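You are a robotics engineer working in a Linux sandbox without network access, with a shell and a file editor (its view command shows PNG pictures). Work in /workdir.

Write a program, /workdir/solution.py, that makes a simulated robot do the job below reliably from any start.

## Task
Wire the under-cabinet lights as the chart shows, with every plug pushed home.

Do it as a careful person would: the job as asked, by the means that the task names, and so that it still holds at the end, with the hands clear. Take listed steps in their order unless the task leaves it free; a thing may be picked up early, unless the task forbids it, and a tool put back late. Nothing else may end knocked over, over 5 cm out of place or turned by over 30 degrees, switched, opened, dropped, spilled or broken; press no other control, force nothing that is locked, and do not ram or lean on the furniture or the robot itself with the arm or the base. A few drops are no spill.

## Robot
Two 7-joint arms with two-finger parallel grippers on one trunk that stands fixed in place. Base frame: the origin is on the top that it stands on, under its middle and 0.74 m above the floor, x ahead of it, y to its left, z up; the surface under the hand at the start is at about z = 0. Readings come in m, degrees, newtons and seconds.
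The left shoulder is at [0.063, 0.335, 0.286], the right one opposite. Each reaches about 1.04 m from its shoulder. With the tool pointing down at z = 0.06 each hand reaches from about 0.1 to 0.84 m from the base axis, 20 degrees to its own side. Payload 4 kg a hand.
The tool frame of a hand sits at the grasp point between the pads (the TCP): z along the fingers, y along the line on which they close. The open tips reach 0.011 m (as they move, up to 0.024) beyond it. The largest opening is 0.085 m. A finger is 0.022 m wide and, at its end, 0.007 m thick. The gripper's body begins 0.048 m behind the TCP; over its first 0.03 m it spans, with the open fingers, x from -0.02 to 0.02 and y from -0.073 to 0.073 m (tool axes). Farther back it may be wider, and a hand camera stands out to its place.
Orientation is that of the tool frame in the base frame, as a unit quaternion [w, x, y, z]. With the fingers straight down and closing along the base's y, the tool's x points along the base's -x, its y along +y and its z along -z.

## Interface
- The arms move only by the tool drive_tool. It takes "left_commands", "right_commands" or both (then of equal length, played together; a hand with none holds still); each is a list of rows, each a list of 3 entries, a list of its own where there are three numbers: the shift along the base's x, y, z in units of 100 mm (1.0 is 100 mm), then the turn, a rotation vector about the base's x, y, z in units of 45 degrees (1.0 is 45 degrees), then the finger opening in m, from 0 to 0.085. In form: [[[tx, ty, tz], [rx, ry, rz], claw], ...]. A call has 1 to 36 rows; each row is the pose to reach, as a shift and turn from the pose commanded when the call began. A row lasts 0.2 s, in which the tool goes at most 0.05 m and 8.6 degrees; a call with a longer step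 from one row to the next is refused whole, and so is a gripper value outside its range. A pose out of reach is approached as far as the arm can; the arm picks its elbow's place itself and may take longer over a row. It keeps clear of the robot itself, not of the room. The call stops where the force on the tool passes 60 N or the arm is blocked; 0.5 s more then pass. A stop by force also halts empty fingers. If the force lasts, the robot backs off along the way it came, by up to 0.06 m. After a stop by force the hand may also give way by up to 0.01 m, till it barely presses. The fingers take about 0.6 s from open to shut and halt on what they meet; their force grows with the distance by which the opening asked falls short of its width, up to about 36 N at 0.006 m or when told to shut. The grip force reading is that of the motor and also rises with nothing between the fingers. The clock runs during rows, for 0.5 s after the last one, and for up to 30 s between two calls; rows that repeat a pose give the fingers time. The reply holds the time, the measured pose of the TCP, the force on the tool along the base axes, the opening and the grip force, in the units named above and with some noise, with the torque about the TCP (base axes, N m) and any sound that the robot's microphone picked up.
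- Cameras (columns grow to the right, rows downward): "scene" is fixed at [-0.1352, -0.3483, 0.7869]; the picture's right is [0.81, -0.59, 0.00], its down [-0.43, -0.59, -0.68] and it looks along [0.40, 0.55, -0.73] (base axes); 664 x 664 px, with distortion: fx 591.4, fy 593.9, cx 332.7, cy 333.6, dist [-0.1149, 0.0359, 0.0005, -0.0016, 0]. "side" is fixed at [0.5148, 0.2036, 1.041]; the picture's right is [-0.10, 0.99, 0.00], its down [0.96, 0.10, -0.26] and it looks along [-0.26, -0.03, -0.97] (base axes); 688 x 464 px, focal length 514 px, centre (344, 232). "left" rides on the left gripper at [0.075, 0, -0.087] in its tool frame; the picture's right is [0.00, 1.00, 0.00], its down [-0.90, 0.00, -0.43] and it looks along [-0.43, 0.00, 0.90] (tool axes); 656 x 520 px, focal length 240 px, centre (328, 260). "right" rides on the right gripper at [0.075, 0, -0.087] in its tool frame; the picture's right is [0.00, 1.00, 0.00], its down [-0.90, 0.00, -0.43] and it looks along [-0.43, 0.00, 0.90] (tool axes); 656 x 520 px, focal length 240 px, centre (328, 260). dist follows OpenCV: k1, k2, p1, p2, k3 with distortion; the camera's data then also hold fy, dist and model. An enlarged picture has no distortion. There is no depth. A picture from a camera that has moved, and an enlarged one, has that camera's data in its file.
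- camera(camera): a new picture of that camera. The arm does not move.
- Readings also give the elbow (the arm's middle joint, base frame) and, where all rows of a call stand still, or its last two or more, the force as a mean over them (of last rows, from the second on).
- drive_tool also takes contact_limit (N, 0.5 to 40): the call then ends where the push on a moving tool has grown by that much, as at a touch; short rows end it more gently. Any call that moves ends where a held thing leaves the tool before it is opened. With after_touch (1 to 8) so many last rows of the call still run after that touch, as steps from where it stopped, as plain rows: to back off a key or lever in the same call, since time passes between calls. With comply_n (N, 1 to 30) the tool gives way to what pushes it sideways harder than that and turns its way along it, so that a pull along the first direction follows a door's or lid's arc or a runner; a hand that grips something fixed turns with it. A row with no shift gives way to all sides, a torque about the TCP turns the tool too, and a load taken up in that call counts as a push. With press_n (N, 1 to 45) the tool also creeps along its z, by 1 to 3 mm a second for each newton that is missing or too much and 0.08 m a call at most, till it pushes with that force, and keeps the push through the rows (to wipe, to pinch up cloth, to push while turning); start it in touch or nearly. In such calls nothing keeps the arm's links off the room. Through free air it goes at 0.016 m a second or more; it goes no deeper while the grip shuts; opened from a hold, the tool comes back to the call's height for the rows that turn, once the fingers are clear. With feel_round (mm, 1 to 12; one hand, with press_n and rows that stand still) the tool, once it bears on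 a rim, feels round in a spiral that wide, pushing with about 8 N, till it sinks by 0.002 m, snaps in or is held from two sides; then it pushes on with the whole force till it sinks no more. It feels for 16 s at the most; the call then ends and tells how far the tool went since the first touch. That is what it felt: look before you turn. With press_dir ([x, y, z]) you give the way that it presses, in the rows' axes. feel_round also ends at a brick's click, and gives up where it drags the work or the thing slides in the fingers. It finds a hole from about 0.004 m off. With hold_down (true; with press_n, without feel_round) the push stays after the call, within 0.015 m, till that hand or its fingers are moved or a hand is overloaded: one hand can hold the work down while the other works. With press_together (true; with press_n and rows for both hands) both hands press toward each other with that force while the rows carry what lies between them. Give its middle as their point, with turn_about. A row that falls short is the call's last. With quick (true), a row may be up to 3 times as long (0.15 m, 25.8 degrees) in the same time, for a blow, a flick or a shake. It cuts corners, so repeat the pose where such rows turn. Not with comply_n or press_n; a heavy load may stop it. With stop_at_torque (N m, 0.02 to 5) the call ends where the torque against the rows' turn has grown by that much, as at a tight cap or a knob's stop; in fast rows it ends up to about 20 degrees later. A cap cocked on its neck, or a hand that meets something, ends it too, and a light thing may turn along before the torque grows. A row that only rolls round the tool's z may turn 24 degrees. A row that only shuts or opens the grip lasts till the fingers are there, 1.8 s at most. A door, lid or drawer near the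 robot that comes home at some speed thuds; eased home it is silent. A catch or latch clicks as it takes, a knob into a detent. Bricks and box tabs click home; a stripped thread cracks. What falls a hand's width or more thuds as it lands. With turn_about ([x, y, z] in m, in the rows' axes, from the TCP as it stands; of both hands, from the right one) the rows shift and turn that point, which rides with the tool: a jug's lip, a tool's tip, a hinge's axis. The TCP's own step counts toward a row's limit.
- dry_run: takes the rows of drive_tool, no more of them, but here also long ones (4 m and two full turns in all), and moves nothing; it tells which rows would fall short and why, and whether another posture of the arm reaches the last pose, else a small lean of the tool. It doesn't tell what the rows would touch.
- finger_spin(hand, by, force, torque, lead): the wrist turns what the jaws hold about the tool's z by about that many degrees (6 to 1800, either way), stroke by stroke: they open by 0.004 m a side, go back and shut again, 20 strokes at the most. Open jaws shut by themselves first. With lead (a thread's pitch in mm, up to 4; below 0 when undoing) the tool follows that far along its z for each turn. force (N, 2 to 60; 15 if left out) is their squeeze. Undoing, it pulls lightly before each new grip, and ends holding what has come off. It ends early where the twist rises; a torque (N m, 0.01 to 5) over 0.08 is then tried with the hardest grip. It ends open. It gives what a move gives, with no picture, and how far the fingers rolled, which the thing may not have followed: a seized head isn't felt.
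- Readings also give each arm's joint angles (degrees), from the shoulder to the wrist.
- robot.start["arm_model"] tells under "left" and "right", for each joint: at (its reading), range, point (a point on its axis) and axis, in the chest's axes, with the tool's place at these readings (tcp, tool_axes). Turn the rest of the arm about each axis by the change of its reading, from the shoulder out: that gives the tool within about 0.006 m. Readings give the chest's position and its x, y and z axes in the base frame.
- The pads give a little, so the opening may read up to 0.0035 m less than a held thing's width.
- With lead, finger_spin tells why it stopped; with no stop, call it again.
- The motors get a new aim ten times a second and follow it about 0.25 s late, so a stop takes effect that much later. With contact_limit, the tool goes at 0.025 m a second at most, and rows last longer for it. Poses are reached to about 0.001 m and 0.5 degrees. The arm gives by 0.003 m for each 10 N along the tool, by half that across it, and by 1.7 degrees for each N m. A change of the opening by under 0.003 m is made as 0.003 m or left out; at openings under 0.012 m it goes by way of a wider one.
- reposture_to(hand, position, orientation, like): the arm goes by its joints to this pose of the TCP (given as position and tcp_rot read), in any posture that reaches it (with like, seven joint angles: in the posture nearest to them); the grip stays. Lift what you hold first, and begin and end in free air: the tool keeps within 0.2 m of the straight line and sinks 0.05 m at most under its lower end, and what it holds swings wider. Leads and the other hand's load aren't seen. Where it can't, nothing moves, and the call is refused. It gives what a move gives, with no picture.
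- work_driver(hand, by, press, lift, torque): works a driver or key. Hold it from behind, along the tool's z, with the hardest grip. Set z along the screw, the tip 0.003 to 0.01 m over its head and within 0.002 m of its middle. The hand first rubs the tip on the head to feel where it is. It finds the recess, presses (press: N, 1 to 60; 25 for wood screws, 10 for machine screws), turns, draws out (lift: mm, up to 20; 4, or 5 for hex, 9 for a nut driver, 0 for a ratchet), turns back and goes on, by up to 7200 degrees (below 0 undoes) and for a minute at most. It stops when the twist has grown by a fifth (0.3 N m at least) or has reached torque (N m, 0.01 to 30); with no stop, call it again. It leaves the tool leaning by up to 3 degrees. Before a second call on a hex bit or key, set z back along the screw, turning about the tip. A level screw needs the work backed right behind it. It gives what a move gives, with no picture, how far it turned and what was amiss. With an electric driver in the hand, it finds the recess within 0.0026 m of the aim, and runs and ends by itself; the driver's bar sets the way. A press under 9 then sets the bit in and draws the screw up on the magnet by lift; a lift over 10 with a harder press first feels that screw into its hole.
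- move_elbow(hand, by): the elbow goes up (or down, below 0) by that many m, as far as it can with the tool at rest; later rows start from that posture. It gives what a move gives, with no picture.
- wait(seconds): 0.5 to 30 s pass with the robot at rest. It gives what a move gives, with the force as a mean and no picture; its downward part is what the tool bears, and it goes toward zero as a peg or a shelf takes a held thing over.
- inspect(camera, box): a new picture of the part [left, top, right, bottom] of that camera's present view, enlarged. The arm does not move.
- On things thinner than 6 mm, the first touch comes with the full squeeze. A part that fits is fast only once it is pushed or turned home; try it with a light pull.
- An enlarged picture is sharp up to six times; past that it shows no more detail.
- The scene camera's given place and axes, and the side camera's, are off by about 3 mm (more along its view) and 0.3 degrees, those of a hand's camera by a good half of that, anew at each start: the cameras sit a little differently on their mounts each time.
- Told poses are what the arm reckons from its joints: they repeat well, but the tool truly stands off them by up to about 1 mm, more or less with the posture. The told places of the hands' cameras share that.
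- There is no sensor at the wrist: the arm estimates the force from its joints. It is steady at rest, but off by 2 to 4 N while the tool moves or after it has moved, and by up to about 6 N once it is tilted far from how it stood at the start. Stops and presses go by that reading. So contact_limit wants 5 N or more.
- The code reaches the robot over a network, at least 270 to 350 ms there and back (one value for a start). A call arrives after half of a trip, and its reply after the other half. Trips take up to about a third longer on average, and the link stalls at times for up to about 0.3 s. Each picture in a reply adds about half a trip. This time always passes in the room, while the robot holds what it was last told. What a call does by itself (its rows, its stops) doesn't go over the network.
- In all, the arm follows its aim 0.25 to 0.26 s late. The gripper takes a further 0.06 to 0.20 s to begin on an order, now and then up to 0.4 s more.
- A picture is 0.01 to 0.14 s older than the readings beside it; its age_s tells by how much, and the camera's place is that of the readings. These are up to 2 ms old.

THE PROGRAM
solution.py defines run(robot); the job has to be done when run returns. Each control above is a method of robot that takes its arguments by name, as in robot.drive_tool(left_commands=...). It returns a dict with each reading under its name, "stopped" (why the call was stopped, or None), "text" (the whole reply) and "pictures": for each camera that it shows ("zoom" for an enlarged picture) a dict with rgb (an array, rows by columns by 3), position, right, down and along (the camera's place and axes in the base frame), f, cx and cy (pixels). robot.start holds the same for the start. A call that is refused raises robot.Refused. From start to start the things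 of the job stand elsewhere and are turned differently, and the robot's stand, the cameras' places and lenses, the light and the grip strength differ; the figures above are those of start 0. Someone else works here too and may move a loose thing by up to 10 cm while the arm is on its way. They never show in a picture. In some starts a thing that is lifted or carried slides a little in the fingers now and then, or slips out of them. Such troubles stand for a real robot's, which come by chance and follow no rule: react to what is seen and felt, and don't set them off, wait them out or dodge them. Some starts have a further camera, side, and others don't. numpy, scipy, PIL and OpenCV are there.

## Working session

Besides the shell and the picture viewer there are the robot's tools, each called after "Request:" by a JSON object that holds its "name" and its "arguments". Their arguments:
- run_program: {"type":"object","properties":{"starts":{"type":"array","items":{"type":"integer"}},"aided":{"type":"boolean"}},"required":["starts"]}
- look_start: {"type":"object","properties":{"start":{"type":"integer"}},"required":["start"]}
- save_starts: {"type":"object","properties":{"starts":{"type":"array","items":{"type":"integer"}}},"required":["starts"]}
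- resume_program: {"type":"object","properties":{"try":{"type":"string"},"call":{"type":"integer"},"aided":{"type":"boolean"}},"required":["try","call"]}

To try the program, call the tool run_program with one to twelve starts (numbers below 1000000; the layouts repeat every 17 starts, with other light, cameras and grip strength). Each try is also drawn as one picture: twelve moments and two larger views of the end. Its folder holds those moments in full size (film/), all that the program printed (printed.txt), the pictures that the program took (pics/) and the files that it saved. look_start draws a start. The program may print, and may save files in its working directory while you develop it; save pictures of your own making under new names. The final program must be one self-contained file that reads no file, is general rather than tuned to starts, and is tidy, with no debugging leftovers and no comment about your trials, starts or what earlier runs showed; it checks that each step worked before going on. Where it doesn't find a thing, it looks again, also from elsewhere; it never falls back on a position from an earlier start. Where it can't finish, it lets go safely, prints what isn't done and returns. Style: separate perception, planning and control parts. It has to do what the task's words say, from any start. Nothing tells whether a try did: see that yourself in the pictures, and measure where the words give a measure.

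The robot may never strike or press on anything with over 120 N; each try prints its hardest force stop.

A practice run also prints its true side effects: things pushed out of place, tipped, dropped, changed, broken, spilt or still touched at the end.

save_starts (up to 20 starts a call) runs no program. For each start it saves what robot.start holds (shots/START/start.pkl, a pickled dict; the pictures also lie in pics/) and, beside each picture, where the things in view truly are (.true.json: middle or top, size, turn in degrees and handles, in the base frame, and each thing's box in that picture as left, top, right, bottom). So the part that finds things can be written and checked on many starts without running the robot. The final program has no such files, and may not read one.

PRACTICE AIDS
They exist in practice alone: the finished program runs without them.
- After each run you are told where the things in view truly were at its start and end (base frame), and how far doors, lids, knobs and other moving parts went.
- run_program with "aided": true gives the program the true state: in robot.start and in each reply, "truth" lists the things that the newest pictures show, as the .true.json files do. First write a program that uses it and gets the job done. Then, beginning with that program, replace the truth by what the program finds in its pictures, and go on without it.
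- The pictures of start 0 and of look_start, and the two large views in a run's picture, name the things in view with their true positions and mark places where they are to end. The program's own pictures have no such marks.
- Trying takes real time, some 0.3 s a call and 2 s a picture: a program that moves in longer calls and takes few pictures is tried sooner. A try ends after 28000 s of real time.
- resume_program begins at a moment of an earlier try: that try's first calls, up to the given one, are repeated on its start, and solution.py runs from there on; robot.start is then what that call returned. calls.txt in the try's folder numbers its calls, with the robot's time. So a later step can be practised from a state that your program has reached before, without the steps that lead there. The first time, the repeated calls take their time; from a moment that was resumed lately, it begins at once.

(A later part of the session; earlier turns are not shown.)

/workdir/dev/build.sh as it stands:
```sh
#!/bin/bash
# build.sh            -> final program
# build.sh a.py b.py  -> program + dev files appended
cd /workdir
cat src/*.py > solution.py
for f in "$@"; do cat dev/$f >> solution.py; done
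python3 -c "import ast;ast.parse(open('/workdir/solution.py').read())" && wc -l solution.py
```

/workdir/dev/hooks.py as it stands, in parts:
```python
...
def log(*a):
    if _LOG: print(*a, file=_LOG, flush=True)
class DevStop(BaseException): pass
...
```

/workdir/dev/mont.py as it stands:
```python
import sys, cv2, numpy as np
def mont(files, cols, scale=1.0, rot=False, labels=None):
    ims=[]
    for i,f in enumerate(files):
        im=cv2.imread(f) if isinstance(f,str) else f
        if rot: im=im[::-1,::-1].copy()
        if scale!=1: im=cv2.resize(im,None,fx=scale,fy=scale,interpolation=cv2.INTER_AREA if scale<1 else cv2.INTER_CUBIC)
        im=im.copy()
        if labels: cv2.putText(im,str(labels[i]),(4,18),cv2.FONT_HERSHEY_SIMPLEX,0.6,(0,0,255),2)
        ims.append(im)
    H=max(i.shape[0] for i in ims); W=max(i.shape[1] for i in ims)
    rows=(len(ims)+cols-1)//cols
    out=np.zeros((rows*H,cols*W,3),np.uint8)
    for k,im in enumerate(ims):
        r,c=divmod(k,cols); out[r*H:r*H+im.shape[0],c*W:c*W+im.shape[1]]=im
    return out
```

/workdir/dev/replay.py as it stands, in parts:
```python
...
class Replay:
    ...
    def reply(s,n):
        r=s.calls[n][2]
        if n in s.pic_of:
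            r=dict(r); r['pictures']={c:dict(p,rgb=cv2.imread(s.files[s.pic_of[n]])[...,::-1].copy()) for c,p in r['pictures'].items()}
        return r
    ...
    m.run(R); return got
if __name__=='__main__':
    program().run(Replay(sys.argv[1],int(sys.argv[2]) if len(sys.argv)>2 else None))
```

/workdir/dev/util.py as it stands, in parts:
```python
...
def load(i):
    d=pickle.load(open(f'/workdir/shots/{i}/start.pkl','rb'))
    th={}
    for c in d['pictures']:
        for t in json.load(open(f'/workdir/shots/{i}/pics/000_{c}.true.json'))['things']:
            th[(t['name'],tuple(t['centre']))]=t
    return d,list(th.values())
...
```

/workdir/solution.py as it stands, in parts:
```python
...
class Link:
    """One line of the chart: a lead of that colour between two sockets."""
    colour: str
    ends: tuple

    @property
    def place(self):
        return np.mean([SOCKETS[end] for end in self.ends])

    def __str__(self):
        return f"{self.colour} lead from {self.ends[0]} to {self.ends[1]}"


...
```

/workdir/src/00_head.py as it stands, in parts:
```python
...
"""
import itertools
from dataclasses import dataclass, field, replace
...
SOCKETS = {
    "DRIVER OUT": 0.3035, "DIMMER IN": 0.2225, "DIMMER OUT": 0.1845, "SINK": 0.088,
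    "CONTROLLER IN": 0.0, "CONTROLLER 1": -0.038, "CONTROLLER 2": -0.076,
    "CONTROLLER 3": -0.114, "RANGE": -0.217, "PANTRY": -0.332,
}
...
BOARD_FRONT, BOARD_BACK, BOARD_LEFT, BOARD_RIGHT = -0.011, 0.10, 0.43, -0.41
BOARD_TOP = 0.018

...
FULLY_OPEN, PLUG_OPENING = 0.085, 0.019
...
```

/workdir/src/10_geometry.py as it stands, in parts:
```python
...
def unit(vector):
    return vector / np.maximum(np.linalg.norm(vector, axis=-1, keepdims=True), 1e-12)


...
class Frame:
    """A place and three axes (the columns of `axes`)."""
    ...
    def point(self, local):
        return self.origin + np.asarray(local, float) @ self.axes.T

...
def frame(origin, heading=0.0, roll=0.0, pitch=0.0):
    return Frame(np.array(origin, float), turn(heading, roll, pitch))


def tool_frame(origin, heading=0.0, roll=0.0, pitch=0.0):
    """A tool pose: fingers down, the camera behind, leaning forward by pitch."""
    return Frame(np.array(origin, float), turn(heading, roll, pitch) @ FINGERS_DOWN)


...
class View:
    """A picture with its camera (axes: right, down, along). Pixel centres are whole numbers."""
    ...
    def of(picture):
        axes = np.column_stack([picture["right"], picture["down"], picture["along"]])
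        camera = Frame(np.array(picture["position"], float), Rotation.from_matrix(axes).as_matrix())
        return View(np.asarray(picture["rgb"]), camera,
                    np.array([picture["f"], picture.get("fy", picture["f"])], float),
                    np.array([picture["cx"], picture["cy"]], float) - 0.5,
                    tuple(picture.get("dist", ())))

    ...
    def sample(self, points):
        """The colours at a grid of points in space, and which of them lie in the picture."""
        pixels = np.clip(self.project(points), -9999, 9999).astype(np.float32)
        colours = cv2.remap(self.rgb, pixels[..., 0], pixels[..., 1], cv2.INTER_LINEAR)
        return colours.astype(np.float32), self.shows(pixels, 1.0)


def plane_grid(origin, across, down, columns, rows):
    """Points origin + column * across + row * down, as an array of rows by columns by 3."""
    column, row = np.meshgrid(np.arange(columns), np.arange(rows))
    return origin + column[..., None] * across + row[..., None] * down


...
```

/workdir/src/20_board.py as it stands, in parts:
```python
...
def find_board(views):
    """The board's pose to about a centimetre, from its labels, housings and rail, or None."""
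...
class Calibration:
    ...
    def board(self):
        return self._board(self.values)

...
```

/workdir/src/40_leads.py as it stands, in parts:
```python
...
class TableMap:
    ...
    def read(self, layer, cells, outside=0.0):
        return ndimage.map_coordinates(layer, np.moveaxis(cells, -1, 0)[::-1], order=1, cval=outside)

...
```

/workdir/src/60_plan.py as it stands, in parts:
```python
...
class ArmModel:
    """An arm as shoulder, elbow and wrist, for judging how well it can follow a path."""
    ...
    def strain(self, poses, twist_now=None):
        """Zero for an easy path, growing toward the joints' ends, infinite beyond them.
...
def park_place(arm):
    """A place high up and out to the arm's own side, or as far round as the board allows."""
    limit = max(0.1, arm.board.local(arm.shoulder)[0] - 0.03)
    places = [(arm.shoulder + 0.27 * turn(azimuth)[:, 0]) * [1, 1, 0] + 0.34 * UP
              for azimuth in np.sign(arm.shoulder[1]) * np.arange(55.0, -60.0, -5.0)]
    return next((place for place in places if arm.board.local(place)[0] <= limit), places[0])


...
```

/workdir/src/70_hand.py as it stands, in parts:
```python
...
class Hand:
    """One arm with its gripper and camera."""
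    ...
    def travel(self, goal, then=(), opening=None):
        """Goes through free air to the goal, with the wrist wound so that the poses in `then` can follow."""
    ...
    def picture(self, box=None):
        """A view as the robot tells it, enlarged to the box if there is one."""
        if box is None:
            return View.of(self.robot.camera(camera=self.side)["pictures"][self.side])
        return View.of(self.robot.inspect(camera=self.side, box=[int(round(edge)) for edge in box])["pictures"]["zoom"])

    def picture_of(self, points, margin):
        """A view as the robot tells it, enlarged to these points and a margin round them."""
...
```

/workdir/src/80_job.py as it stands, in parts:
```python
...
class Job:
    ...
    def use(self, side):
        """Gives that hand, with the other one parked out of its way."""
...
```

View /workdir/dev/m0.png

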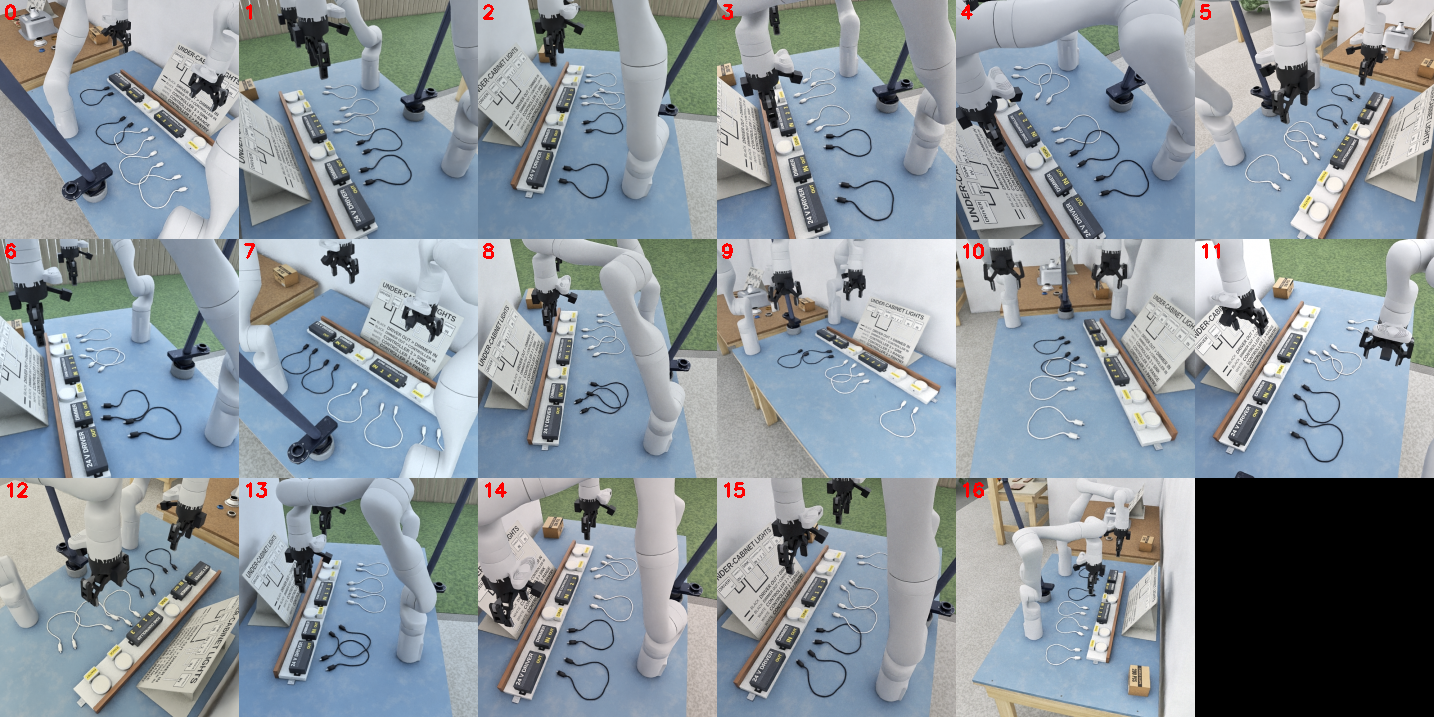

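```bash
cd /workdir; cat > dev/e5.py <<'E'
def _set_up(self):
    start = self.robot.start
    self.board = find_board([View.of(picture) for picture in start["pictures"].values()])
    chest = Frame(np.array(start["chest position"]), np.array(start["chest axes"]).T)
    self.arms = {side: ArmModel(start["arm_model"][side], chest) for side in ("left", "right")}
    for arm in self.arms.values():
        arm.board = self.board
    for arm, other in itertools.permutations(self.arms.values()):
        arm.other_hand = park_place(other)
    self.hands = {side: Hand(self.robot, side, arm, self.board) for side, arm in self.arms.items()}
    options = []
    for (side, arm), offset, pitch, swing in itertools.product(self.arms.items(), np.arange(-0.16, 0.17, 0.04), (30, 38, 46), (0, 15, -15)):
        pose = self.board @ tool_frame([0.03, offset, 0.26], swing, 0, pitch)
        options.append((arm.strain([pose]) + (offset / 0.1) ** 2 + ((pitch - 46) / 12) ** 2 + (swing / 15) ** 2, side, pose, offset, pitch, swing))
    cost, side, pose, *rest = min(options, key=lambda o: o[0])
    log('chart pose', cost, side, rest, self.board.origin, self.board.heading)
    hand = self.use(side)
    hand.travel(pose, opening=FULLY_OPEN)
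    hand.picture()
    hand.picture_of(self.board.point([[0.14, -0.3, 0], [0.14, 0.3, 0], [0.26, -0.3, 0.15], [0.26, 0.3, 0.15]]), 0.0)
    hand.picture_of(self.board.point([[0.14, -0.2, 0], [0.14, 0.2, 0], [0.26, -0.2, 0.15], [0.26, 0.2, 0.15]]), 0.0)
    _pk.dump((self.board.origin, self.board.axes), open('board.pkl', 'wb'))
    raise DevStop()
Job.set_up = _set_up
E
dev/build.sh hooks.py spies.py e5.py
```

```text
1651 solution.py
```

Request:
{"name": "run_program", "arguments": {"starts": [2,6,10,25,31,33], "aided": true}}

```text
start 2: the program ran to its end; ended at 9 s after 5 calls; force stops 0; side effects: none; picture: runs/010_start2/film.png
truly, at the start (base frame, m): black link lead middle [0.218, 0.321, 0.002]; black plug middle [0.328, 0.343, 0.006], turned -93.0 degrees; black plug middle [0.324, 0.287, 0.006], turned -93.0 degrees; black link lead middle [0.183, 0.02, 0.002]; black plug middle [0.272, 0.087, 0.006], turned -67.0 degrees; black plug middle [0.293, 0.036, 0.006], turned -67.0 degrees; white link lead middle [0.218, -0.156, 0.006]; white plug middle [0.321, -0.094, 0.006], turned -75.0 degrees; white plug middle [0.336, -0.148, 0.006], turned -75.0 degrees; white link lead middle [0.163, -0.151, 0.002]; white plug middle [0.273, -0.171, 0.006], turned -115.0 degrees; white plug middle [0.249, -0.222, 0.006], turned -115.0 degrees; white link lead middle [0.233, -0.333, 0.002]; white plug middle [0.338, -0.296, 0.006], turned -85.0 degrees; white plug middle [0.343, -0.352, 0.006], turned -85.0 degrees; wiring chart middle [0.625, 0.0, 0.133], turned -92.0 degrees
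truly, at the end (base frame, m): black link lead middle [0.218, 0.321, 0.002]; black plug middle [0.328, 0.343, 0.006], turned -93.0 degrees; black plug middle [0.324, 0.287, 0.006], turned -93.0 degrees; black link lead middle [0.183, 0.02, 0.002]; black plug middle [0.272, 0.087, 0.006], turned -67.0 degrees; black plug middle [0.293, 0.036, 0.006], turned -67.0 degrees; white link lead middle [0.218, -0.156, 0.006]; white plug middle [0.321, -0.094, 0.006], turned -75.0 degrees; white plug middle [0.336, -0.148, 0.006], turned -75.0 degrees; white link lead middle [0.163, -0.151, 0.002]; white plug middle [0.273, -0.171, 0.006], turned -115.0 degrees; white plug middle [0.249, -0.222, 0.006], turned -115.0 degrees; white link lead middle [0.233, -0.333, 0.002]; white plug middle [0.338, -0.296, 0.006], turned -85.0 degrees; white plug middle [0.343, -0.352, 0.006], turned -85.0 degrees; wiring chart middle [0.625, 0.0, 0.133], turned -92.0 degrees

start 6: the program ran to its end; ended at 10 s after 5 calls; force stops 0; side effects: none; picture: runs/010_start6/film.png
truly, at the start (base frame, m): black link lead middle [0.214, 0.219, 0.002]; black plug middle [0.324, 0.238, 0.006], turned -95.0 degrees; black plug middle [0.319, 0.182, 0.006], turned -95.0 degrees; black link lead middle [0.272, 0.109, 0.002]; black plug middle [0.386, 0.141, 0.006], turned -108.0 degrees; black plug middle [0.368, 0.087, 0.006], turned -108.0 degrees; white link lead middle [0.263, -0.214, 0.003]; white plug middle [0.332, -0.125, 0.006], turned -56.0 degrees; white plug middle [0.365, -0.171, 0.006], turned -53.0 degrees; white link lead middle [0.274, -0.226, 0.002]; white plug middle [0.388, -0.256, 0.006], turned -120.0 degrees; white plug middle [0.345, -0.302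, 0.006], turned -115.0 degrees; white link lead middle [0.257, -0.446, 0.002]; white plug middle [0.357, -0.396, 0.006], turned -78.0 degrees; white plug middle [0.368, -0.451, 0.006], turned -78.0 degrees; wiring chart middle [0.666, -0.1, 0.133], turned -92.0 degrees
truly, at the end (base frame, m): black link lead middle [0.214, 0.219, 0.002]; black plug middle [0.324, 0.238, 0.006], turned -95.0 degrees; black plug middle [0.319, 0.182, 0.006], turned -95.0 degrees; black link lead middle [0.272, 0.109, 0.002]; black plug middle [0.386, 0.141, 0.006], turned -108.0 degrees; black plug middle [0.368, 0.087, 0.006], turned -108.0 degrees; white link lead middle [0.263, -0.214, 0.003]; white plug middle [0.332, -0.125, 0.006], turned -56.0 degrees; white plug middle [0.365, -0.171, 0.006], turned -53.0 degrees; white link lead middle [0.274, -0.226, 0.002]; white plug middle [0.388, -0.256, 0.006], turned -120.0 degrees; white plug middle [0.345, -0.302, 0.006], turned -115.0 degrees; white link lead middle [0.257, -0.446, 0.002]; white plug middle [0.357, -0.396, 0.006], turned -78.0 degrees; white plug middle [0.368, -0.451, 0.006], turned -78.0 degrees; wiring chart middle [0.666, -0.1, 0.133], turned -92.0 degrees

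start 10: the program ran to its end; ended at 15 s after 6 calls; force stops 0; side effects: none; picture: runs/010_start10/film.png
truly, at the start (base frame, m): black link lead middle [0.35, -0.152, 0.002]; black plug middle [0.283, -0.063, 0.006], turned 23.0 degrees; black plug middle [0.334, -0.041, 0.006], turned 23.0 degrees; black link lead middle [0.533, -0.125, 0.003]; black plug middle [0.443, -0.057, 0.006], turned 44.0 degrees; black plug middle [0.488, -0.023, 0.006], turned 34.0 degrees; white link lead middle [0.533, -0.114, 0.004]; white plug middle [0.552, -0.004, 0.006], turned -28.0 degrees; white plug middle [0.604, -0.027, 0.006], turned -25.0 degrees; white link lead middle [0.656, -0.189, 0.002]; white plug middle [0.635, -0.079, 0.006], turned -3.0 degrees; white plug middle [0.691, -0.083, 0.006], turned -3.0 degrees; white link lead middle [0.836, -0.198, 0.002]; white plug middle [0.864, -0.09, 0.006], turned -30.0 degrees; white plug middle [0.913, -0.117, 0.006], turned -30.0 degrees; wiring chart middle [0.572, 0.329, 0.133], turned -1.0 degrees
truly, at the end (base frame, m): black link lead middle [0.35, -0.152, 0.002]; black plug middle [0.283, -0.063, 0.006], turned 23.0 degrees; black plug middle [0.334, -0.041, 0.006], turned 23.0 degrees; black link lead middle [0.533, -0.125, 0.003]; black plug middle [0.443, -0.057, 0.006], turned 44.0 degrees; black plug middle [0.488, -0.023, 0.006], turned 34.0 degrees; white link lead middle [0.533, -0.114, 0.004]; white plug middle [0.552, -0.004, 0.006], turned -28.0 degrees; white plug middle [0.604, -0.027, 0.006], turned -25.0 degrees; white link lead middle [0.656, -0.189, 0.002]; white plug middle [0.635, -0.079, 0.006], turned -3.0 degrees; white plug middle [0.691, -0.083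, 0.006], turned -3.0 degrees; white link lead middle [0.836, -0.198, 0.002]; white plug middle [0.864, -0.09, 0.006], turned -30.0 degrees; white plug middle [0.913, -0.117, 0.006], turned -30.0 degrees; wiring chart middle [0.572, 0.329, 0.133], turned -1.0 degrees

start 25: the program ran to its end; ended at 8 s after 5 calls; force stops 0; side effects: none; picture: runs/010_start25/film.png
truly, at the start (base frame, m): black link lead middle [0.258, 0.132, 0.006]; black plug middle [0.346, 0.19, 0.006], turned -58.0 degrees; black plug middle [0.375, 0.143, 0.006], turned -58.0 degrees; black link lead middle [0.218, 0.096, 0.002]; black plug middle [0.329, 0.097, 0.006], turned -104.0 degrees; black plug middle [0.316, 0.043, 0.006], turned -104.0 degrees; white link lead middle [0.231, -0.222, 0.003]; white plug middle [0.311, -0.144, 0.006], turned -60.0 degrees; white plug middle [0.339, -0.193, 0.006], turned -61.0 degrees; white link lead middle [0.269, -0.311, 0.003]; white plug middle [0.375, -0.279, 0.006], turned -85.0 degrees; white plug middle [0.38, -0.335, 0.006], turned -86.0 degrees; white link lead middle [0.195, -0.449, 0.002]; white plug middle [0.3, -0.414, 0.006], turned -86.0 degrees; white plug middle [0.304, -0.47, 0.006], turned -86.0 degrees; wiring chart middle [0.676, -0.019, 0.133], turned -91.0 degrees
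truly, at the end (base frame, m): black link lead middle [0.258, 0.132, 0.006]; black plug middle [0.346, 0.19, 0.006], turned -58.0 degrees; black plug middle [0.375, 0.143, 0.006], turned -58.0 degrees; black link lead middle [0.218, 0.096, 0.002]; black plug middle [0.329, 0.097, 0.006], turned -104.0 degrees; black plug middle [0.316, 0.043, 0.006], turned -104.0 degrees; white link lead middle [0.231, -0.222, 0.003]; white plug middle [0.311, -0.144, 0.006], turned -60.0 degrees; white plug middle [0.339, -0.193, 0.006], turned -61.0 degrees; white link lead middle [0.269, -0.311, 0.003]; white plug middle [0.375, -0.279, 0.006], turned -85.0 degrees; white plug middle [0.38, -0.335, 0.006], turned -86.0 degrees; white link lead middle [0.195, -0.449, 0.002]; white plug middle [0.3, -0.414, 0.006], turned -86.0 degrees; white plug middle [0.304, -0.47, 0.006], turned -86.0 degrees; wiring chart middle [0.676, -0.019, 0.133], turned -91.0 degrees

start 31: the program ran to its end; ended at 20 s after 7 calls; force stops 0; side effects: none; picture: runs/010_start31/film.png
truly, at the start (base frame, m): black link lead middle [0.255, 0.429, 0.002]; black plug middle [0.366, 0.436, 0.006], turned -101.0 degrees; black plug middle [0.355, 0.381, 0.006], turned -101.0 degrees; black link lead middle [0.274, 0.242, 0.002]; black plug middle [0.365, 0.306, 0.006], turned -70.0 degrees; black plug middle [0.384, 0.254, 0.006], turned -70.0 degrees; white link lead middle [0.219, 0.09, 0.002]; white plug middle [0.328, 0.111, 0.006], turned -94.0 degrees; white plug middle [0.324, 0.055, 0.006], turned -94.0 degrees; white link lead middle [0.274, -0.141, 0.004]; white plug middle [0.356, -0.07, 0.006], turned -57.0 degrees; white plug middle [0.387, -0.117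, 0.006], turned -57.0 degrees; white link lead middle [0.236, -0.183, 0.002]; white plug middle [0.348, -0.181, 0.006], turned -104.0 degrees; white plug middle [0.335, -0.235, 0.006], turned -104.0 degrees; wiring chart middle [0.667, 0.134, 0.133], turned -92.0 degrees
truly, at the end (base frame, m): black link lead middle [0.255, 0.429, 0.002]; black plug middle [0.366, 0.436, 0.006], turned -101.0 degrees; black plug middle [0.355, 0.381, 0.006], turned -101.0 degrees; black link lead middle [0.274, 0.242, 0.002]; black plug middle [0.365, 0.306, 0.006], turned -70.0 degrees; black plug middle [0.384, 0.254, 0.006], turned -70.0 degrees; white link lead middle [0.219, 0.09, 0.002]; white plug middle [0.328, 0.111, 0.006], turned -94.0 degrees; white plug middle [0.324, 0.055, 0.006], turned -94.0 degrees; white link lead middle [0.274, -0.141, 0.004]; white plug middle [0.356, -0.07, 0.006], turned -57.0 degrees; white plug middle [0.387, -0.117, 0.006], turned -57.0 degrees; white link lead middle [0.236, -0.183, 0.002]; white plug middle [0.348, -0.181, 0.006], turned -104.0 degrees; white plug middle [0.335, -0.235, 0.006], turned -104.0 degrees; wiring chart middle [0.667, 0.134, 0.133], turned -92.0 degrees

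start 33: the program ran to its end; ended at 10 s after 5 calls; force stops 0; side effects: none; picture: runs/010_start33/film.png
truly, at the start (base frame, m): black link lead middle [0.22, 0.371, 0.002]; black plug middle [0.33, 0.349, 0.006], turned -116.0 degrees; black plug middle [0.306, 0.299, 0.006], turned -116.0 degrees; black link lead middle [0.205, 0.095, 0.002]; black plug middle [0.298, 0.156, 0.006], turned -72.0 degrees; black plug middle [0.316, 0.103, 0.006], turned -72.0 degrees; white link lead middle [0.185, -0.066, 0.002]; white plug middle [0.294, -0.043, 0.006], turned -93.0 degrees; white plug middle [0.292, -0.099, 0.006], turned -93.0 degrees; white link lead middle [0.221, -0.215, 0.002]; white plug middle [0.332, -0.22, 0.006], turned -107.0 degrees; white plug middle [0.316, -0.274, 0.006], turned -107.0 degrees; white link lead middle [0.227, -0.443, 0.002]; white plug middle [0.327, -0.392, 0.006], turned -77.0 degrees; white plug middle [0.339, -0.447, 0.006], turned -77.0 degrees; wiring chart middle [0.634, -0.02, 0.133], turned -91.0 degrees
truly, at the end (base frame, m): black link lead middle [0.22, 0.371, 0.002]; black plug middle [0.33, 0.349, 0.006], turned -116.0 degrees; black plug middle [0.306, 0.299, 0.006], turned -116.0 degrees; black link lead middle [0.205, 0.095, 0.002]; black plug middle [0.298, 0.156, 0.006], turned -72.0 degrees; black plug middle [0.316, 0.103, 0.006], turned -72.0 degrees; white link lead middle [0.185, -0.066, 0.002]; white plug middle [0.294, -0.043, 0.006], turned -93.0 degrees; white plug middle [0.292, -0.099, 0.006], turned -93.0 degrees; white link lead middle [0.221, -0.215, 0.002]; white plug middle [0.332, -0.22, 0.006], turned -107.0 degrees; white plug middle [0.316, -0.274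, 0.006], turned -107.0 degrees; white link lead middle [0.227, -0.443, 0.002]; white plug middle [0.327, -0.392, 0.006], turned -77.0 degrees; white plug middle [0.339, -0.447, 0.006], turned -77.0 degrees; wiring chart middle [0.634, -0.02, 0.133], turned -91.0 degrees
```

```bash
cd /workdir/dev; grep -h "chart pose" ../runs/010*/log.txt; cat lib.py; cat > t_c0.py <<'E'
from lib import *
from replay import Replay
from mont import mont
ims=[]
for s in (2,10,31):
    R=Replay(f'010_start{s}'); ns=sorted(R.pic_of)
    o,a=pickle.load(open(R.dir+'/board.pkl','rb')); board=Frame(o,a)
    ims.append(list(R.reply(ns[0])['pictures'].values())[0]['rgb'][::-1,::-1,::-1])
    v=View.of(R.reply(ns[1])['pictures']['zoom'])
    up=board.axes@unit(np.array([0.175,0,0.265])); c=0.0009
    g=plane_grid(board.point([0.15,0.29,0])+0.33*up,-board.axes[:,1]*c,-up*c,656,400)
    ims.append(v.sample(g)[0][...,::-1].astype(np.uint8))
cv2.imwrite('m0.png',mont(ims,2,0.9))
E
python3 t_c0.py
```

```text
chart pose 7.703719777548943e-32 right [np.float64(2.7755575615628914e-17), 46, 0] [0.582 0.08  0.   ] 89.99999999999999
chart pose 7.703719777548943e-32 left [np.float64(2.7755575615628914e-17), 46, 0] [ 0.38  -0.036  0.   ] 0.0
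chart pose 7.703719777548943e-32 left [np.float64(2.7755575615628914e-17), 46, 0] [ 0.428 -0.082  0.   ] 0.0
chart pose 7.703719777548943e-32 left [np.float64(2.7755575615628914e-17), 46, 0] [0.432 0.112 0.   ] 0.0
chart pose 7.703719777548943e-32 left [np.float64(2.7755575615628914e-17), 46, 0] [ 0.388 -0.03   0.   ] 0.0
chart pose 7.703719777548943e-32 left [np.float64(2.7755575615628914e-17), 46, 0] [ 0.432 -0.08   0.   ] 0.0
import glob,sys,types,pickle,json,time
def load_src(upto='99'):
    m=types.ModuleType('sol'); sys.modules['sol']=m
    for f in sorted(glob.glob('/workdir/src/*.py')):
        if f.split('/')[-1][:2]<=upto: exec(compile(open(f).read(),f,'exec'),m.__dict__)
    return m
S=load_src()
globals().update({k:v for k,v in S.__dict__.items() if not k.startswith('__')})
from util import load,mont,pic
np.set_printoptions(precision=4,suppress=True,linewidth=200)
```

View /workdir/dev/m0.png

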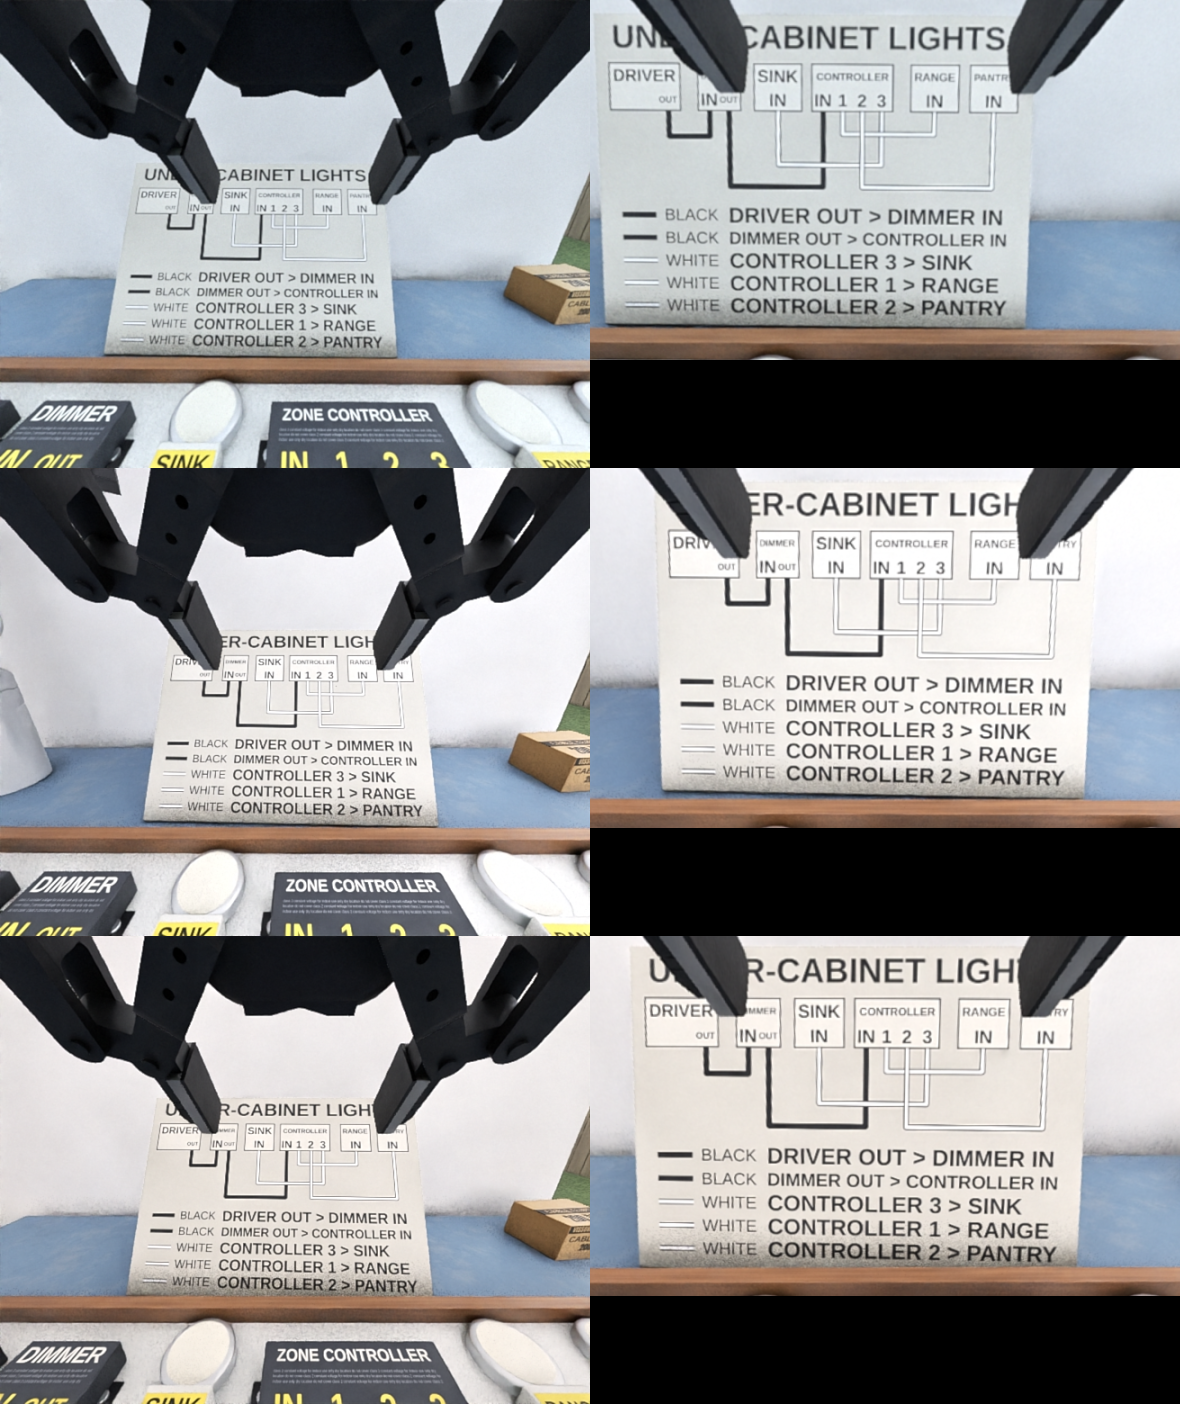

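```bash
cd /workdir; cat > src/50_chart.py <<'E'
# =============================================================================
# Perception: the chart
# =============================================================================

CHART_WORDS = sorted({word for name in SOCKETS for word in name.split()} | {"BLACK", "WHITE", ">"})


@dataclass(frozen=True)
class Link:
    """One line of the chart: a lead of that colour between two sockets."""
    colour: str
    ends: tuple

    @property
    def place(self):
        return np.mean([SOCKETS[end] for end in self.ends])

    def __str__(self):
        return f"{self.colour} lead from {self.ends[0]} to {self.ends[1]}"


def chart_face(board):
    """The plane of the chart's face: x to the right as one reads, y down its slope."""
    right, down = -board.axes[:, 1], -board.axes @ unit(np.array(CHART_SLOPE))
    return Frame(board.point([CHART_FOOT, 0.0, 0.0]), np.column_stack([right, down, np.cross(right, down)]))


def chart_ink(view, board, cell):
    """How dark the print is on the lower part of the chart, seen square on and with its lines level."""
    face = chart_face(board)
    grid = plane_grid(face.point([-0.36, -0.2, 0.0]), face.axes[:, 0] * cell, face.axes[:, 1] * cell,
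                      int(0.72 / cell), int(0.24 / cell))
    grey = cv2.GaussianBlur(view.sample(grid)[0].mean(axis=-1), (0, 0), 0.8)
    paper = cv2.morphologyEx(grey, cv2.MORPH_CLOSE, np.ones((int(0.009 / cell),) * 2, np.uint8))
    ink = 1 - (grey + 1) / (paper + 1)
    ink = ink * (paper > 0.35 * np.percentile(paper, 90)) / np.maximum(ndimage.maximum_filter(ink, int(0.012 / cell)), 0.4)
    sheared = (cv2.warpAffine(ink, np.float32([[1, 0, 0], [slope, 1, -slope * ink.shape[1] / 2]]), ink.shape[::-1])
               for slope in np.linspace(-0.08, 0.08, 41))
    return max(sheared, key=lambda ink: np.sum(np.abs(np.diff(ink, axis=1)).sum(axis=1) ** 2))


def printed_lines(ink, cell):
    """For each line of capitals, the pictures of its words from left to right."""
    count, labels, boxes, _ = cv2.connectedComponentsWithStats((ink > 0.55).astype(np.uint8))
    left, top, width, height = boxes[:, :4].T
    letters = sorted((k for k in range(1, count) if 0.007 < height[k] * cell < 0.024 and width[k] < 9 * height[k]),
                     key=lambda k: 2 * top[k] + height[k])
    middles = (top + height / 2)[letters]
    for line in np.split(np.array(letters, int), np.nonzero(np.diff(middles) * cell > 0.005)[0] + 1):
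        if len(line) > 5:
            line = line[np.argsort(left[line])]
            gaps = left[line[1:]] - np.maximum.accumulate((left + width)[line[:-1]])
            yield [cropped(ink, np.isin(labels, word))
                   for word in np.split(line, np.nonzero(gaps > 0.37 * np.median(height[line]))[0] + 1)]


def cropped(ink, mask):
    left, top, width, height = cv2.boundingRect(mask.astype(np.uint8))
    return ink[top:top + height, left:left + width]


def word_likeness(picture, word):
    """How much a picture looks like that word in plain capitals: 1 at the most."""
    drawn = np.zeros((100, 600), np.uint8)
    cv2.putText(drawn, word, (10, 75), cv2.FONT_HERSHEY_SIMPLEX, 2.4, 255, 8)
    drawn = cropped(drawn, drawn > 0)
    size = (int(24 * max(drawn.shape[1] / drawn.shape[0], 0.7)), 24)
    first, second = (cv2.GaussianBlur(cv2.resize(np.float32(image), size, interpolation=cv2.INTER_AREA), (0, 0), 2.0,
                                      sigmaY=1.3, borderType=cv2.BORDER_CONSTANT) for image in (picture, drawn))
    stretch = np.log(picture.shape[1] * drawn.shape[0] / (picture.shape[0] * drawn.shape[1]))
    return np.corrcoef(first.ravel(), second.ravel())[0, 1] - max(abs(stretch) - 0.15, 0)


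def read_chart(view, board):
    """The links that the chart lists, or None unless they read so that each socket is named once."""
    cell, links = 0.0005, []
    for pictures in printed_lines(chart_ink(view, board, cell), cell):
        text = " ".join(max(CHART_WORDS, key=lambda word: word_likeness(picture, word)) for picture in pictures)
        names = "|".join(SOCKETS)
        line = re.search(f"(BLACK|WHITE) ({names}) > ({names})", text)
        if line:
            links.append(Link(line[1].lower(), (line[2], line[3])))
    return links if sorted(end for link in links for end in link.ends) == sorted(SOCKETS) else None


E
sed -i 's/^import itertools$/import itertools\nimport re/; s/^BOARD_TOP = 0.018$/BOARD_TOP = 0.018\nCHART_FOOT, CHART_SLOPE = 0.15, (0.175, 0.0, 0.265)  # the chart leans back, behind the board/' src/00_head.py
cd dev; cat > t_c1.py <<'E'
from lib import *
from replay import Replay
from mont import mont
ims=[]
def test(v,board,show=False,quiet=False):
    cell=0.0005; ink=chart_ink(v,board,cell); out=[]; worst=(9,'')
    for pics in printed_lines(ink,cell):
        ws=[]
        for p in pics:
            sc=sorted(((word_likeness(p,w),w) for w in CHART_WORDS),reverse=True); ws.append(f'{sc[0][1]}({sc[0][0]:.2f}/{sc[1][1]} {sc[1][0]:.2f})' if show else sc[0][1])
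            if len(pics)>=5: worst=min(worst,(round(sc[0][0]-sc[1][0],2),sc[0][1]+'/'+sc[1][1]))
        out.append(' '.join(ws))
    L=read_chart(v,board)
    if show or (L is None and not quiet): print('\n'.join(out))
    return L,worst,ink
if __name__=='__main__':
  for s in (2,6,10,25,31,33):
    R=Replay(f'010_start{s}'); ns=sorted(R.pic_of)
    o,a=pickle.load(open(R.dir+'/board.pkl','rb')); board=Frame(o,a)
    for n in ns[:2]:
        v=View.of(list(R.reply(n)['pictures'].values())[0]); t=time.time()
        L,worst,ink=test(v,board,s==2 and n==ns[1],n==ns[0]); print(s,n,L and [str(l)[-14:] for l in L],worst,round(time.time()-t,1))
    ims.append(cv2.cvtColor(np.uint8(255*np.clip(ink,0,1)),cv2.COLOR_GRAY2BGR))
  cv2.imwrite('m0.png',mont(ims,2,0.45))
E
python3 t_c1.py; python3 -c "import cv2,PIL;print(cv2.__version__,PIL.__version__)"
```

```text
2 3 None (np.float64(0.02), '>/IN') 0.5
BLACK(0.85/RANGE 0.33) DRIVER(0.80/DIMMER 0.57) OUT(0.91/SINK 0.18) >(0.88/IN 0.19) DIMMER(0.78/DRIVER 0.36) IN(0.84/> 0.02)
BLACK(0.86/RANGE 0.33) DIMMER(0.75/DRIVER 0.37) OUT(0.89/SINK 0.18) >(0.86/IN 0.22) CONTROLLER(0.85/DIMMER -0.41) IN(0.76/> 0.01)
WHITE(0.71/RANGE 0.29) CONTROLLER(0.86/DIMMER -0.43) 3(0.74/2 0.55) >(0.87/IN 0.21) SINK(0.90/BLACK 0.22)
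WHITE(0.78/RANGE 0.30) CONTROLLER(0.82/DIMMER -0.46) 2(0.55/3 0.36) >(0.87/IN 0.22) RANGE(0.71/DIMMER 0.23)
WHITE(0.55/RANGE 0.23) CONTROLLER(0.86/DIMMER -0.42) 2(0.87/3 0.35) >(0.89/IN 0.25) PANTRY(0.75/DIMMER 0.05)
2 4 None (np.float64(0.19), '2/3') 0.4
6 3 None (np.float64(0.01), '3/IN') 0.5
BLACK DRIVER OUT > DIMMER IN
BLACK DIMMER OUT > CONTROLLER IN
WHITE CONTROLLER 3 > SINK
WHITE CONTROLLER 2 > RANGE
WHITE CONTROLLER 2 > PANTRY
6 4 None (np.float64(0.19), '2/3') 0.4
10 4 None (np.float64(0.17), '3/2') 0.4
BLACK DRIVER OUT > DIMMER IN
BLACK DIMMER OUT > CONTROLLER IN
WHITE CONTROLLER 3 > SINK
WHITE CONTROLLER 2 > RANGE
WHITE CONTROLLER 2 > PANTRY
10 5 None (np.float64(0.15), '3/2') 0.4
25 3 None (np.float64(0.02), '>/IN') 0.5
BLACK DRIVER OUT > DIMMER IN
BLACK DIMMER OUT > CONTROLLER IN
WHITE CONTROLLER 3 > SINK
WHITE CONTROLLER 2 > RANGE
WHITE CONTROLLER 2 > PANTRY
25 4 None (np.float64(0.19), '2/3') 0.4
31 5 None (np.float64(0.07), '>/2') 0.4
BLACK DRIVER OUT > DIMMER IN
BLACK DIMMER OUT > CONTROLLER IN
WHITE CONTROLLER 3 > SINK 1
WHITE CONTROLLER 2 > RANGE
WHITE CONTROLLER 2 > PANTRY
31 6 None (np.float64(0.15), '3/2') 0.4
33 3 None (np.float64(0.01), '>/2') 0.5
BLACK DRIVER OUT > DIMMER IN
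BLACK SINK OUT OUT > CONTROLLER IN
WHITE CONTROLLER 3 > SINK
WHITE CONTROLLER 2 > RANGE
WHITE CONTROLLER 2 > PANTRY
33 4 None (np.float64(0.13), 'SINK/OUT') 0.4
4.12.0 12.3.0
```

```bash
cd /workdir/dev; cat > t_c2.py <<'E'
from t_c1 import *
for s in (2,10,33):
    R=Replay(f'010_start{s}'); ns=sorted(R.pic_of)
    o,a=pickle.load(open(R.dir+'/board.pkl','rb')); board=Frame(o,a)
    v=View.of(list(R.reply(ns[1])['pictures'].values())[0]); cell=0.0005; ink=chart_ink(v,board,cell)
    count, labels, boxes, _ = cv2.connectedComponentsWithStats((ink > 0.55).astype(np.uint8))
    left, top, width, height = boxes[:, :4].T
    letters = sorted((k for k in range(1, count) if 0.007 < height[k] * cell < 0.024 and width[k] < 9 * height[k]), key=lambda k: 2 * top[k] + height[k])
    middles = (top + height / 2)[letters]
    for line in np.split(np.array(letters, int), np.nonzero(np.diff(middles) * cell > 0.005)[0] + 1):
        if len(line) > 5:
            line = line[np.argsort(left[line])]
            gaps = left[line[1:]] - np.maximum.accumulate((left + width)[line[:-1]])
            print(s,np.median(height[line]),np.sort(gaps)[::-1][:10])
    ims.append(cv2.cvtColor(np.uint8(255*np.clip(ink,0,1)),cv2.COLOR_GRAY2BGR))
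cv2.imwrite('m0.png',mont([i[100:,100:1200] for i in ims],1,0.8))
E
python3 t_c2.py
```

```text
2 28.0 [26 19 18 18 17  7  7  7  7  7]
2 23.0 [25 15 15 14 14  7  6  6  6  6]
2 28.0 [25 18 17 17  7  7  6  6  6  6]
2 28.0 [25 19 18 17  7  7  7  6  6  6]
2 28.0 [25 17 17 16  7  6  6  6  6  6]
10 29.0 [26 19 18 17 17  7  7  7  7  7]
10 23.0 [25 15 15 14 13  6  6  6  6  6]
10 29.0 [25 17 17 17  7  6  6  6  6  6]
10 28.0 [26 18 18 17  7  7  7  7  6  6]
10 29.0 [24 17 17 17  6  6  6  6  5  5]
33 29.0 [26 19 19 18 18  8  8  7  7  7]
33 23.0 [25 15 15 14 14  9  8  7  7  6]
33 28.0 [26 18 17 17  9  8  7  7  7  7]
33 28.0 [26 20 18 18  7  7  7  7  6  6]
33 28.0 [24 17 17 17  7  7  7  6  6  6]
```

View /workdir/dev/m0.png

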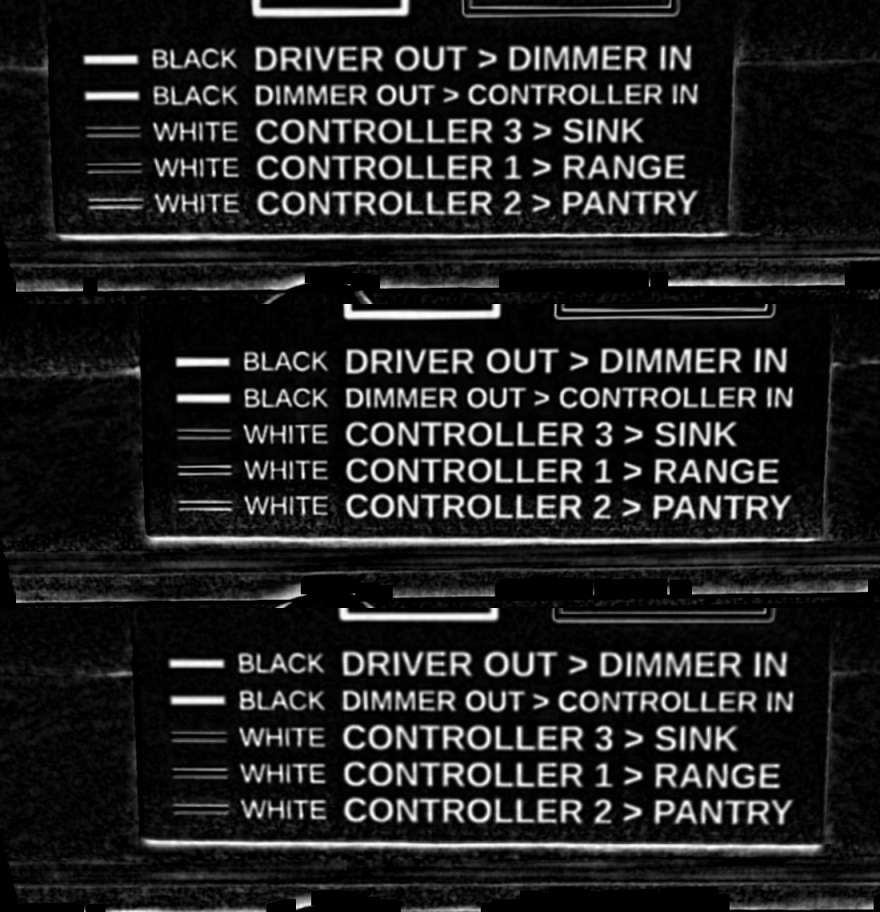

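```bash
cd /workdir; python3 - <<'E'
p='src/50_chart.py'; s=open(p).read()
s=s.replace("gaps > 0.37 *","gaps > 0.47 *")
s=s.replace('''    """How much a picture looks like that word in plain capitals: 1 at the most."""
    drawn = np.zeros((100, 600), np.uint8)
    cv2.putText(drawn, word, (10, 75), cv2.FONT_HERSHEY_SIMPLEX, 2.4, 255, 8)
''','''    """How much a picture looks like that word in print: 1 at the most."""
    drawn = np.zeros((100, 600), np.uint8)
    cv2.putText(drawn, word, (10, 75), cv2.FONT_HERSHEY_COMPLEX if word in "13" else cv2.FONT_HERSHEY_SIMPLEX, 2.4, 255, 8)
''').replace('word in "13"','word.isdigit()')
open(p,'w').write(s)
E
cd dev; cat >> t_c1.py <<'E'
  rng=np.random.default_rng(0)
  for blur,noise,gain in ((1.2,4,0.8),(1.6,6,1.25),(2.0,8,0.6)):
    res=[]
    for s in (2,6,10,25,31,33):
      R=Replay(f'010_start{s}'); ns=sorted(R.pic_of)
      o,a=pickle.load(open(R.dir+'/board.pkl','rb')); board=Frame(o,a)@frame([*rng.normal(0,0.01,2),0],rng.normal(0,1.5))
      for n in ns[1:]:
        v=View.of(R.reply(n)['pictures']['zoom']); v=replace(v,rgb=np.uint8(np.clip(gain*cv2.GaussianBlur(np.float32(v.rgb),(0,0),blur)+rng.normal(0,noise,v.rgb.shape),0,255)))
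        L,worst,ink=test(v,board,quiet=True); res.append('-' if L is None else 'ok' if [l.ends[0][-1]+l.ends[1][0]+l.colour[0] for l in L]==['TDb','TCb','3Sw','1Rw','2Pw'] else 'WRONG')
    print(blur,noise,gain,res)
E
python3 t_c1.py
```

```text
2 3 None (np.float64(0.02), '2/3') 0.5
BLACK(0.85/RANGE 0.33) DRIVER(0.80/DIMMER 0.57) OUT(0.91/SINK 0.18) >(0.88/IN 0.19) DIMMER(0.78/DRIVER 0.36) IN(0.84/> 0.02)
BLACK(0.86/RANGE 0.33) DIMMER(0.75/DRIVER 0.37) OUT(0.89/SINK 0.18) >(0.86/IN 0.22) CONTROLLER(0.85/DIMMER -0.41) IN(0.76/> 0.01)
WHITE(0.71/RANGE 0.29) CONTROLLER(0.86/DIMMER -0.43) 3(0.82/2 0.56) >(0.87/IN 0.21) SINK(0.90/BLACK 0.22)
WHITE(0.78/RANGE 0.30) CONTROLLER(0.82/DIMMER -0.46) 1(0.93/2 0.27) >(0.87/IN 0.22) RANGE(0.71/DIMMER 0.23)
WHITE(0.55/RANGE 0.23) CONTROLLER(0.86/DIMMER -0.42) 2(0.72/3 0.47) >(0.89/IN 0.25) PANTRY(0.75/DIMMER 0.05)
2 4 ['T to DIMMER IN', ' CONTROLLER IN', 'LLER 3 to SINK', 'LER 1 to RANGE', 'ER 2 to PANTRY'] (np.float64(0.22), 'DRIVER/DIMMER') 0.4
6 3 None (np.float64(0.01), 'WHITE/RANGE') 0.5
6 4 ['T to DIMMER IN', ' CONTROLLER IN', 'LLER 3 to SINK', 'LER 1 to RANGE', 'ER 2 to PANTRY'] (np.float64(0.25), '2/3') 0.4
10 4 ['T to DIMMER IN', ' CONTROLLER IN', 'LLER 3 to SINK', 'LER 1 to RANGE', 'ER 2 to PANTRY'] (np.float64(0.23), '2/3') 0.4
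10 5 ['T to DIMMER IN', ' CONTROLLER IN', 'LLER 3 to SINK', 'LER 1 to RANGE', 'ER 2 to PANTRY'] (np.float64(0.23), '2/3') 0.4
25 3 None (np.float64(0.02), '2/3') 0.5
25 4 ['T to DIMMER IN', ' CONTROLLER IN', 'LLER 3 to SINK', 'LER 1 to RANGE', 'ER 2 to PANTRY'] (np.float64(0.22), 'DRIVER/DIMMER') 0.4
31 5 None (np.float64(0.08), '>/2') 0.5
31 6 ['T to DIMMER IN', ' CONTROLLER IN', 'LLER 3 to SINK', 'LER 1 to RANGE', 'ER 2 to PANTRY'] (np.float64(0.23), '2/3') 0.5
33 3 None (np.float64(0.01), '2/3') 0.5
33 4 ['T to DIMMER IN', ' CONTROLLER IN', 'LLER 3 to SINK', 'LER 1 to RANGE', 'ER 2 to PANTRY'] (np.float64(0.21), '2/3') 0.5
1.2 4 0.8 ['-', '-', '-', '-', '-', 'ok', '-', 'ok', '-', 'ok', '-', 'ok']
1.6 6 1.25 ['-', '-', '-', '-', '-', '-', '-', '-', '-', '-', '-', '-']
2.0 8 0.6 ['-', '-', '-', '-', '-', '-', '-', '-', '-', '-', '-', '-']
```

```bash
cd /workdir/dev; cat > t_c3.py <<'E'
from t_c1 import *
rng=np.random.default_rng(0)
for s,blur,noise,gain in ((2,1.2,4,0.8),(6,1.2,4,0.8),(33,1.6,6,1.25)):
      R=Replay(f'010_start{s}'); ns=sorted(R.pic_of)
      o,a=pickle.load(open(R.dir+'/board.pkl','rb')); board=Frame(o,a)@frame([*rng.normal(0,0.01,2),0],rng.normal(0,1.5))
      v=View.of(R.reply(ns[1])['pictures']['zoom']); v=replace(v,rgb=np.uint8(np.clip(gain*cv2.GaussianBlur(np.float32(v.rgb),(0,0),blur)+rng.normal(0,noise,v.rgb.shape),0,255)))
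      L,worst,ink=test(v,board); ims.append(cv2.cvtColor(np.uint8(255*np.clip(ink,0,1)),cv2.COLOR_GRAY2BGR))
cv2.imwrite('m0.png',mont([i[100:,100:1200] for i in ims],1,0.6))
E
python3 t_c3.py
```

```text
DRIVER OUT > > BLACK IN
2 1 IN OUT > OUT DRIVER IN IN 1
CONTROLLER 3 > SINK
CONTROLLER 1 > RANGE
1 CONTROLLER 2 > PANTRY
DRIVER OUT > DIMMER IN
2 1 IN OUT OUT SINK OUT > 1 1
CONTROLLER 3 > SINK
CONTROLLER 1 > RANGE
IN OUT CONTROLLER 2 > PANTRY
PANTRY > OUT 2 1 IN 1
1 OUT 1 1 1
CONTROLLER IN 3 > IN
CONTROLLER 1 > WHITE >
OUT CONTROLLER 2 > SINK OUT
```

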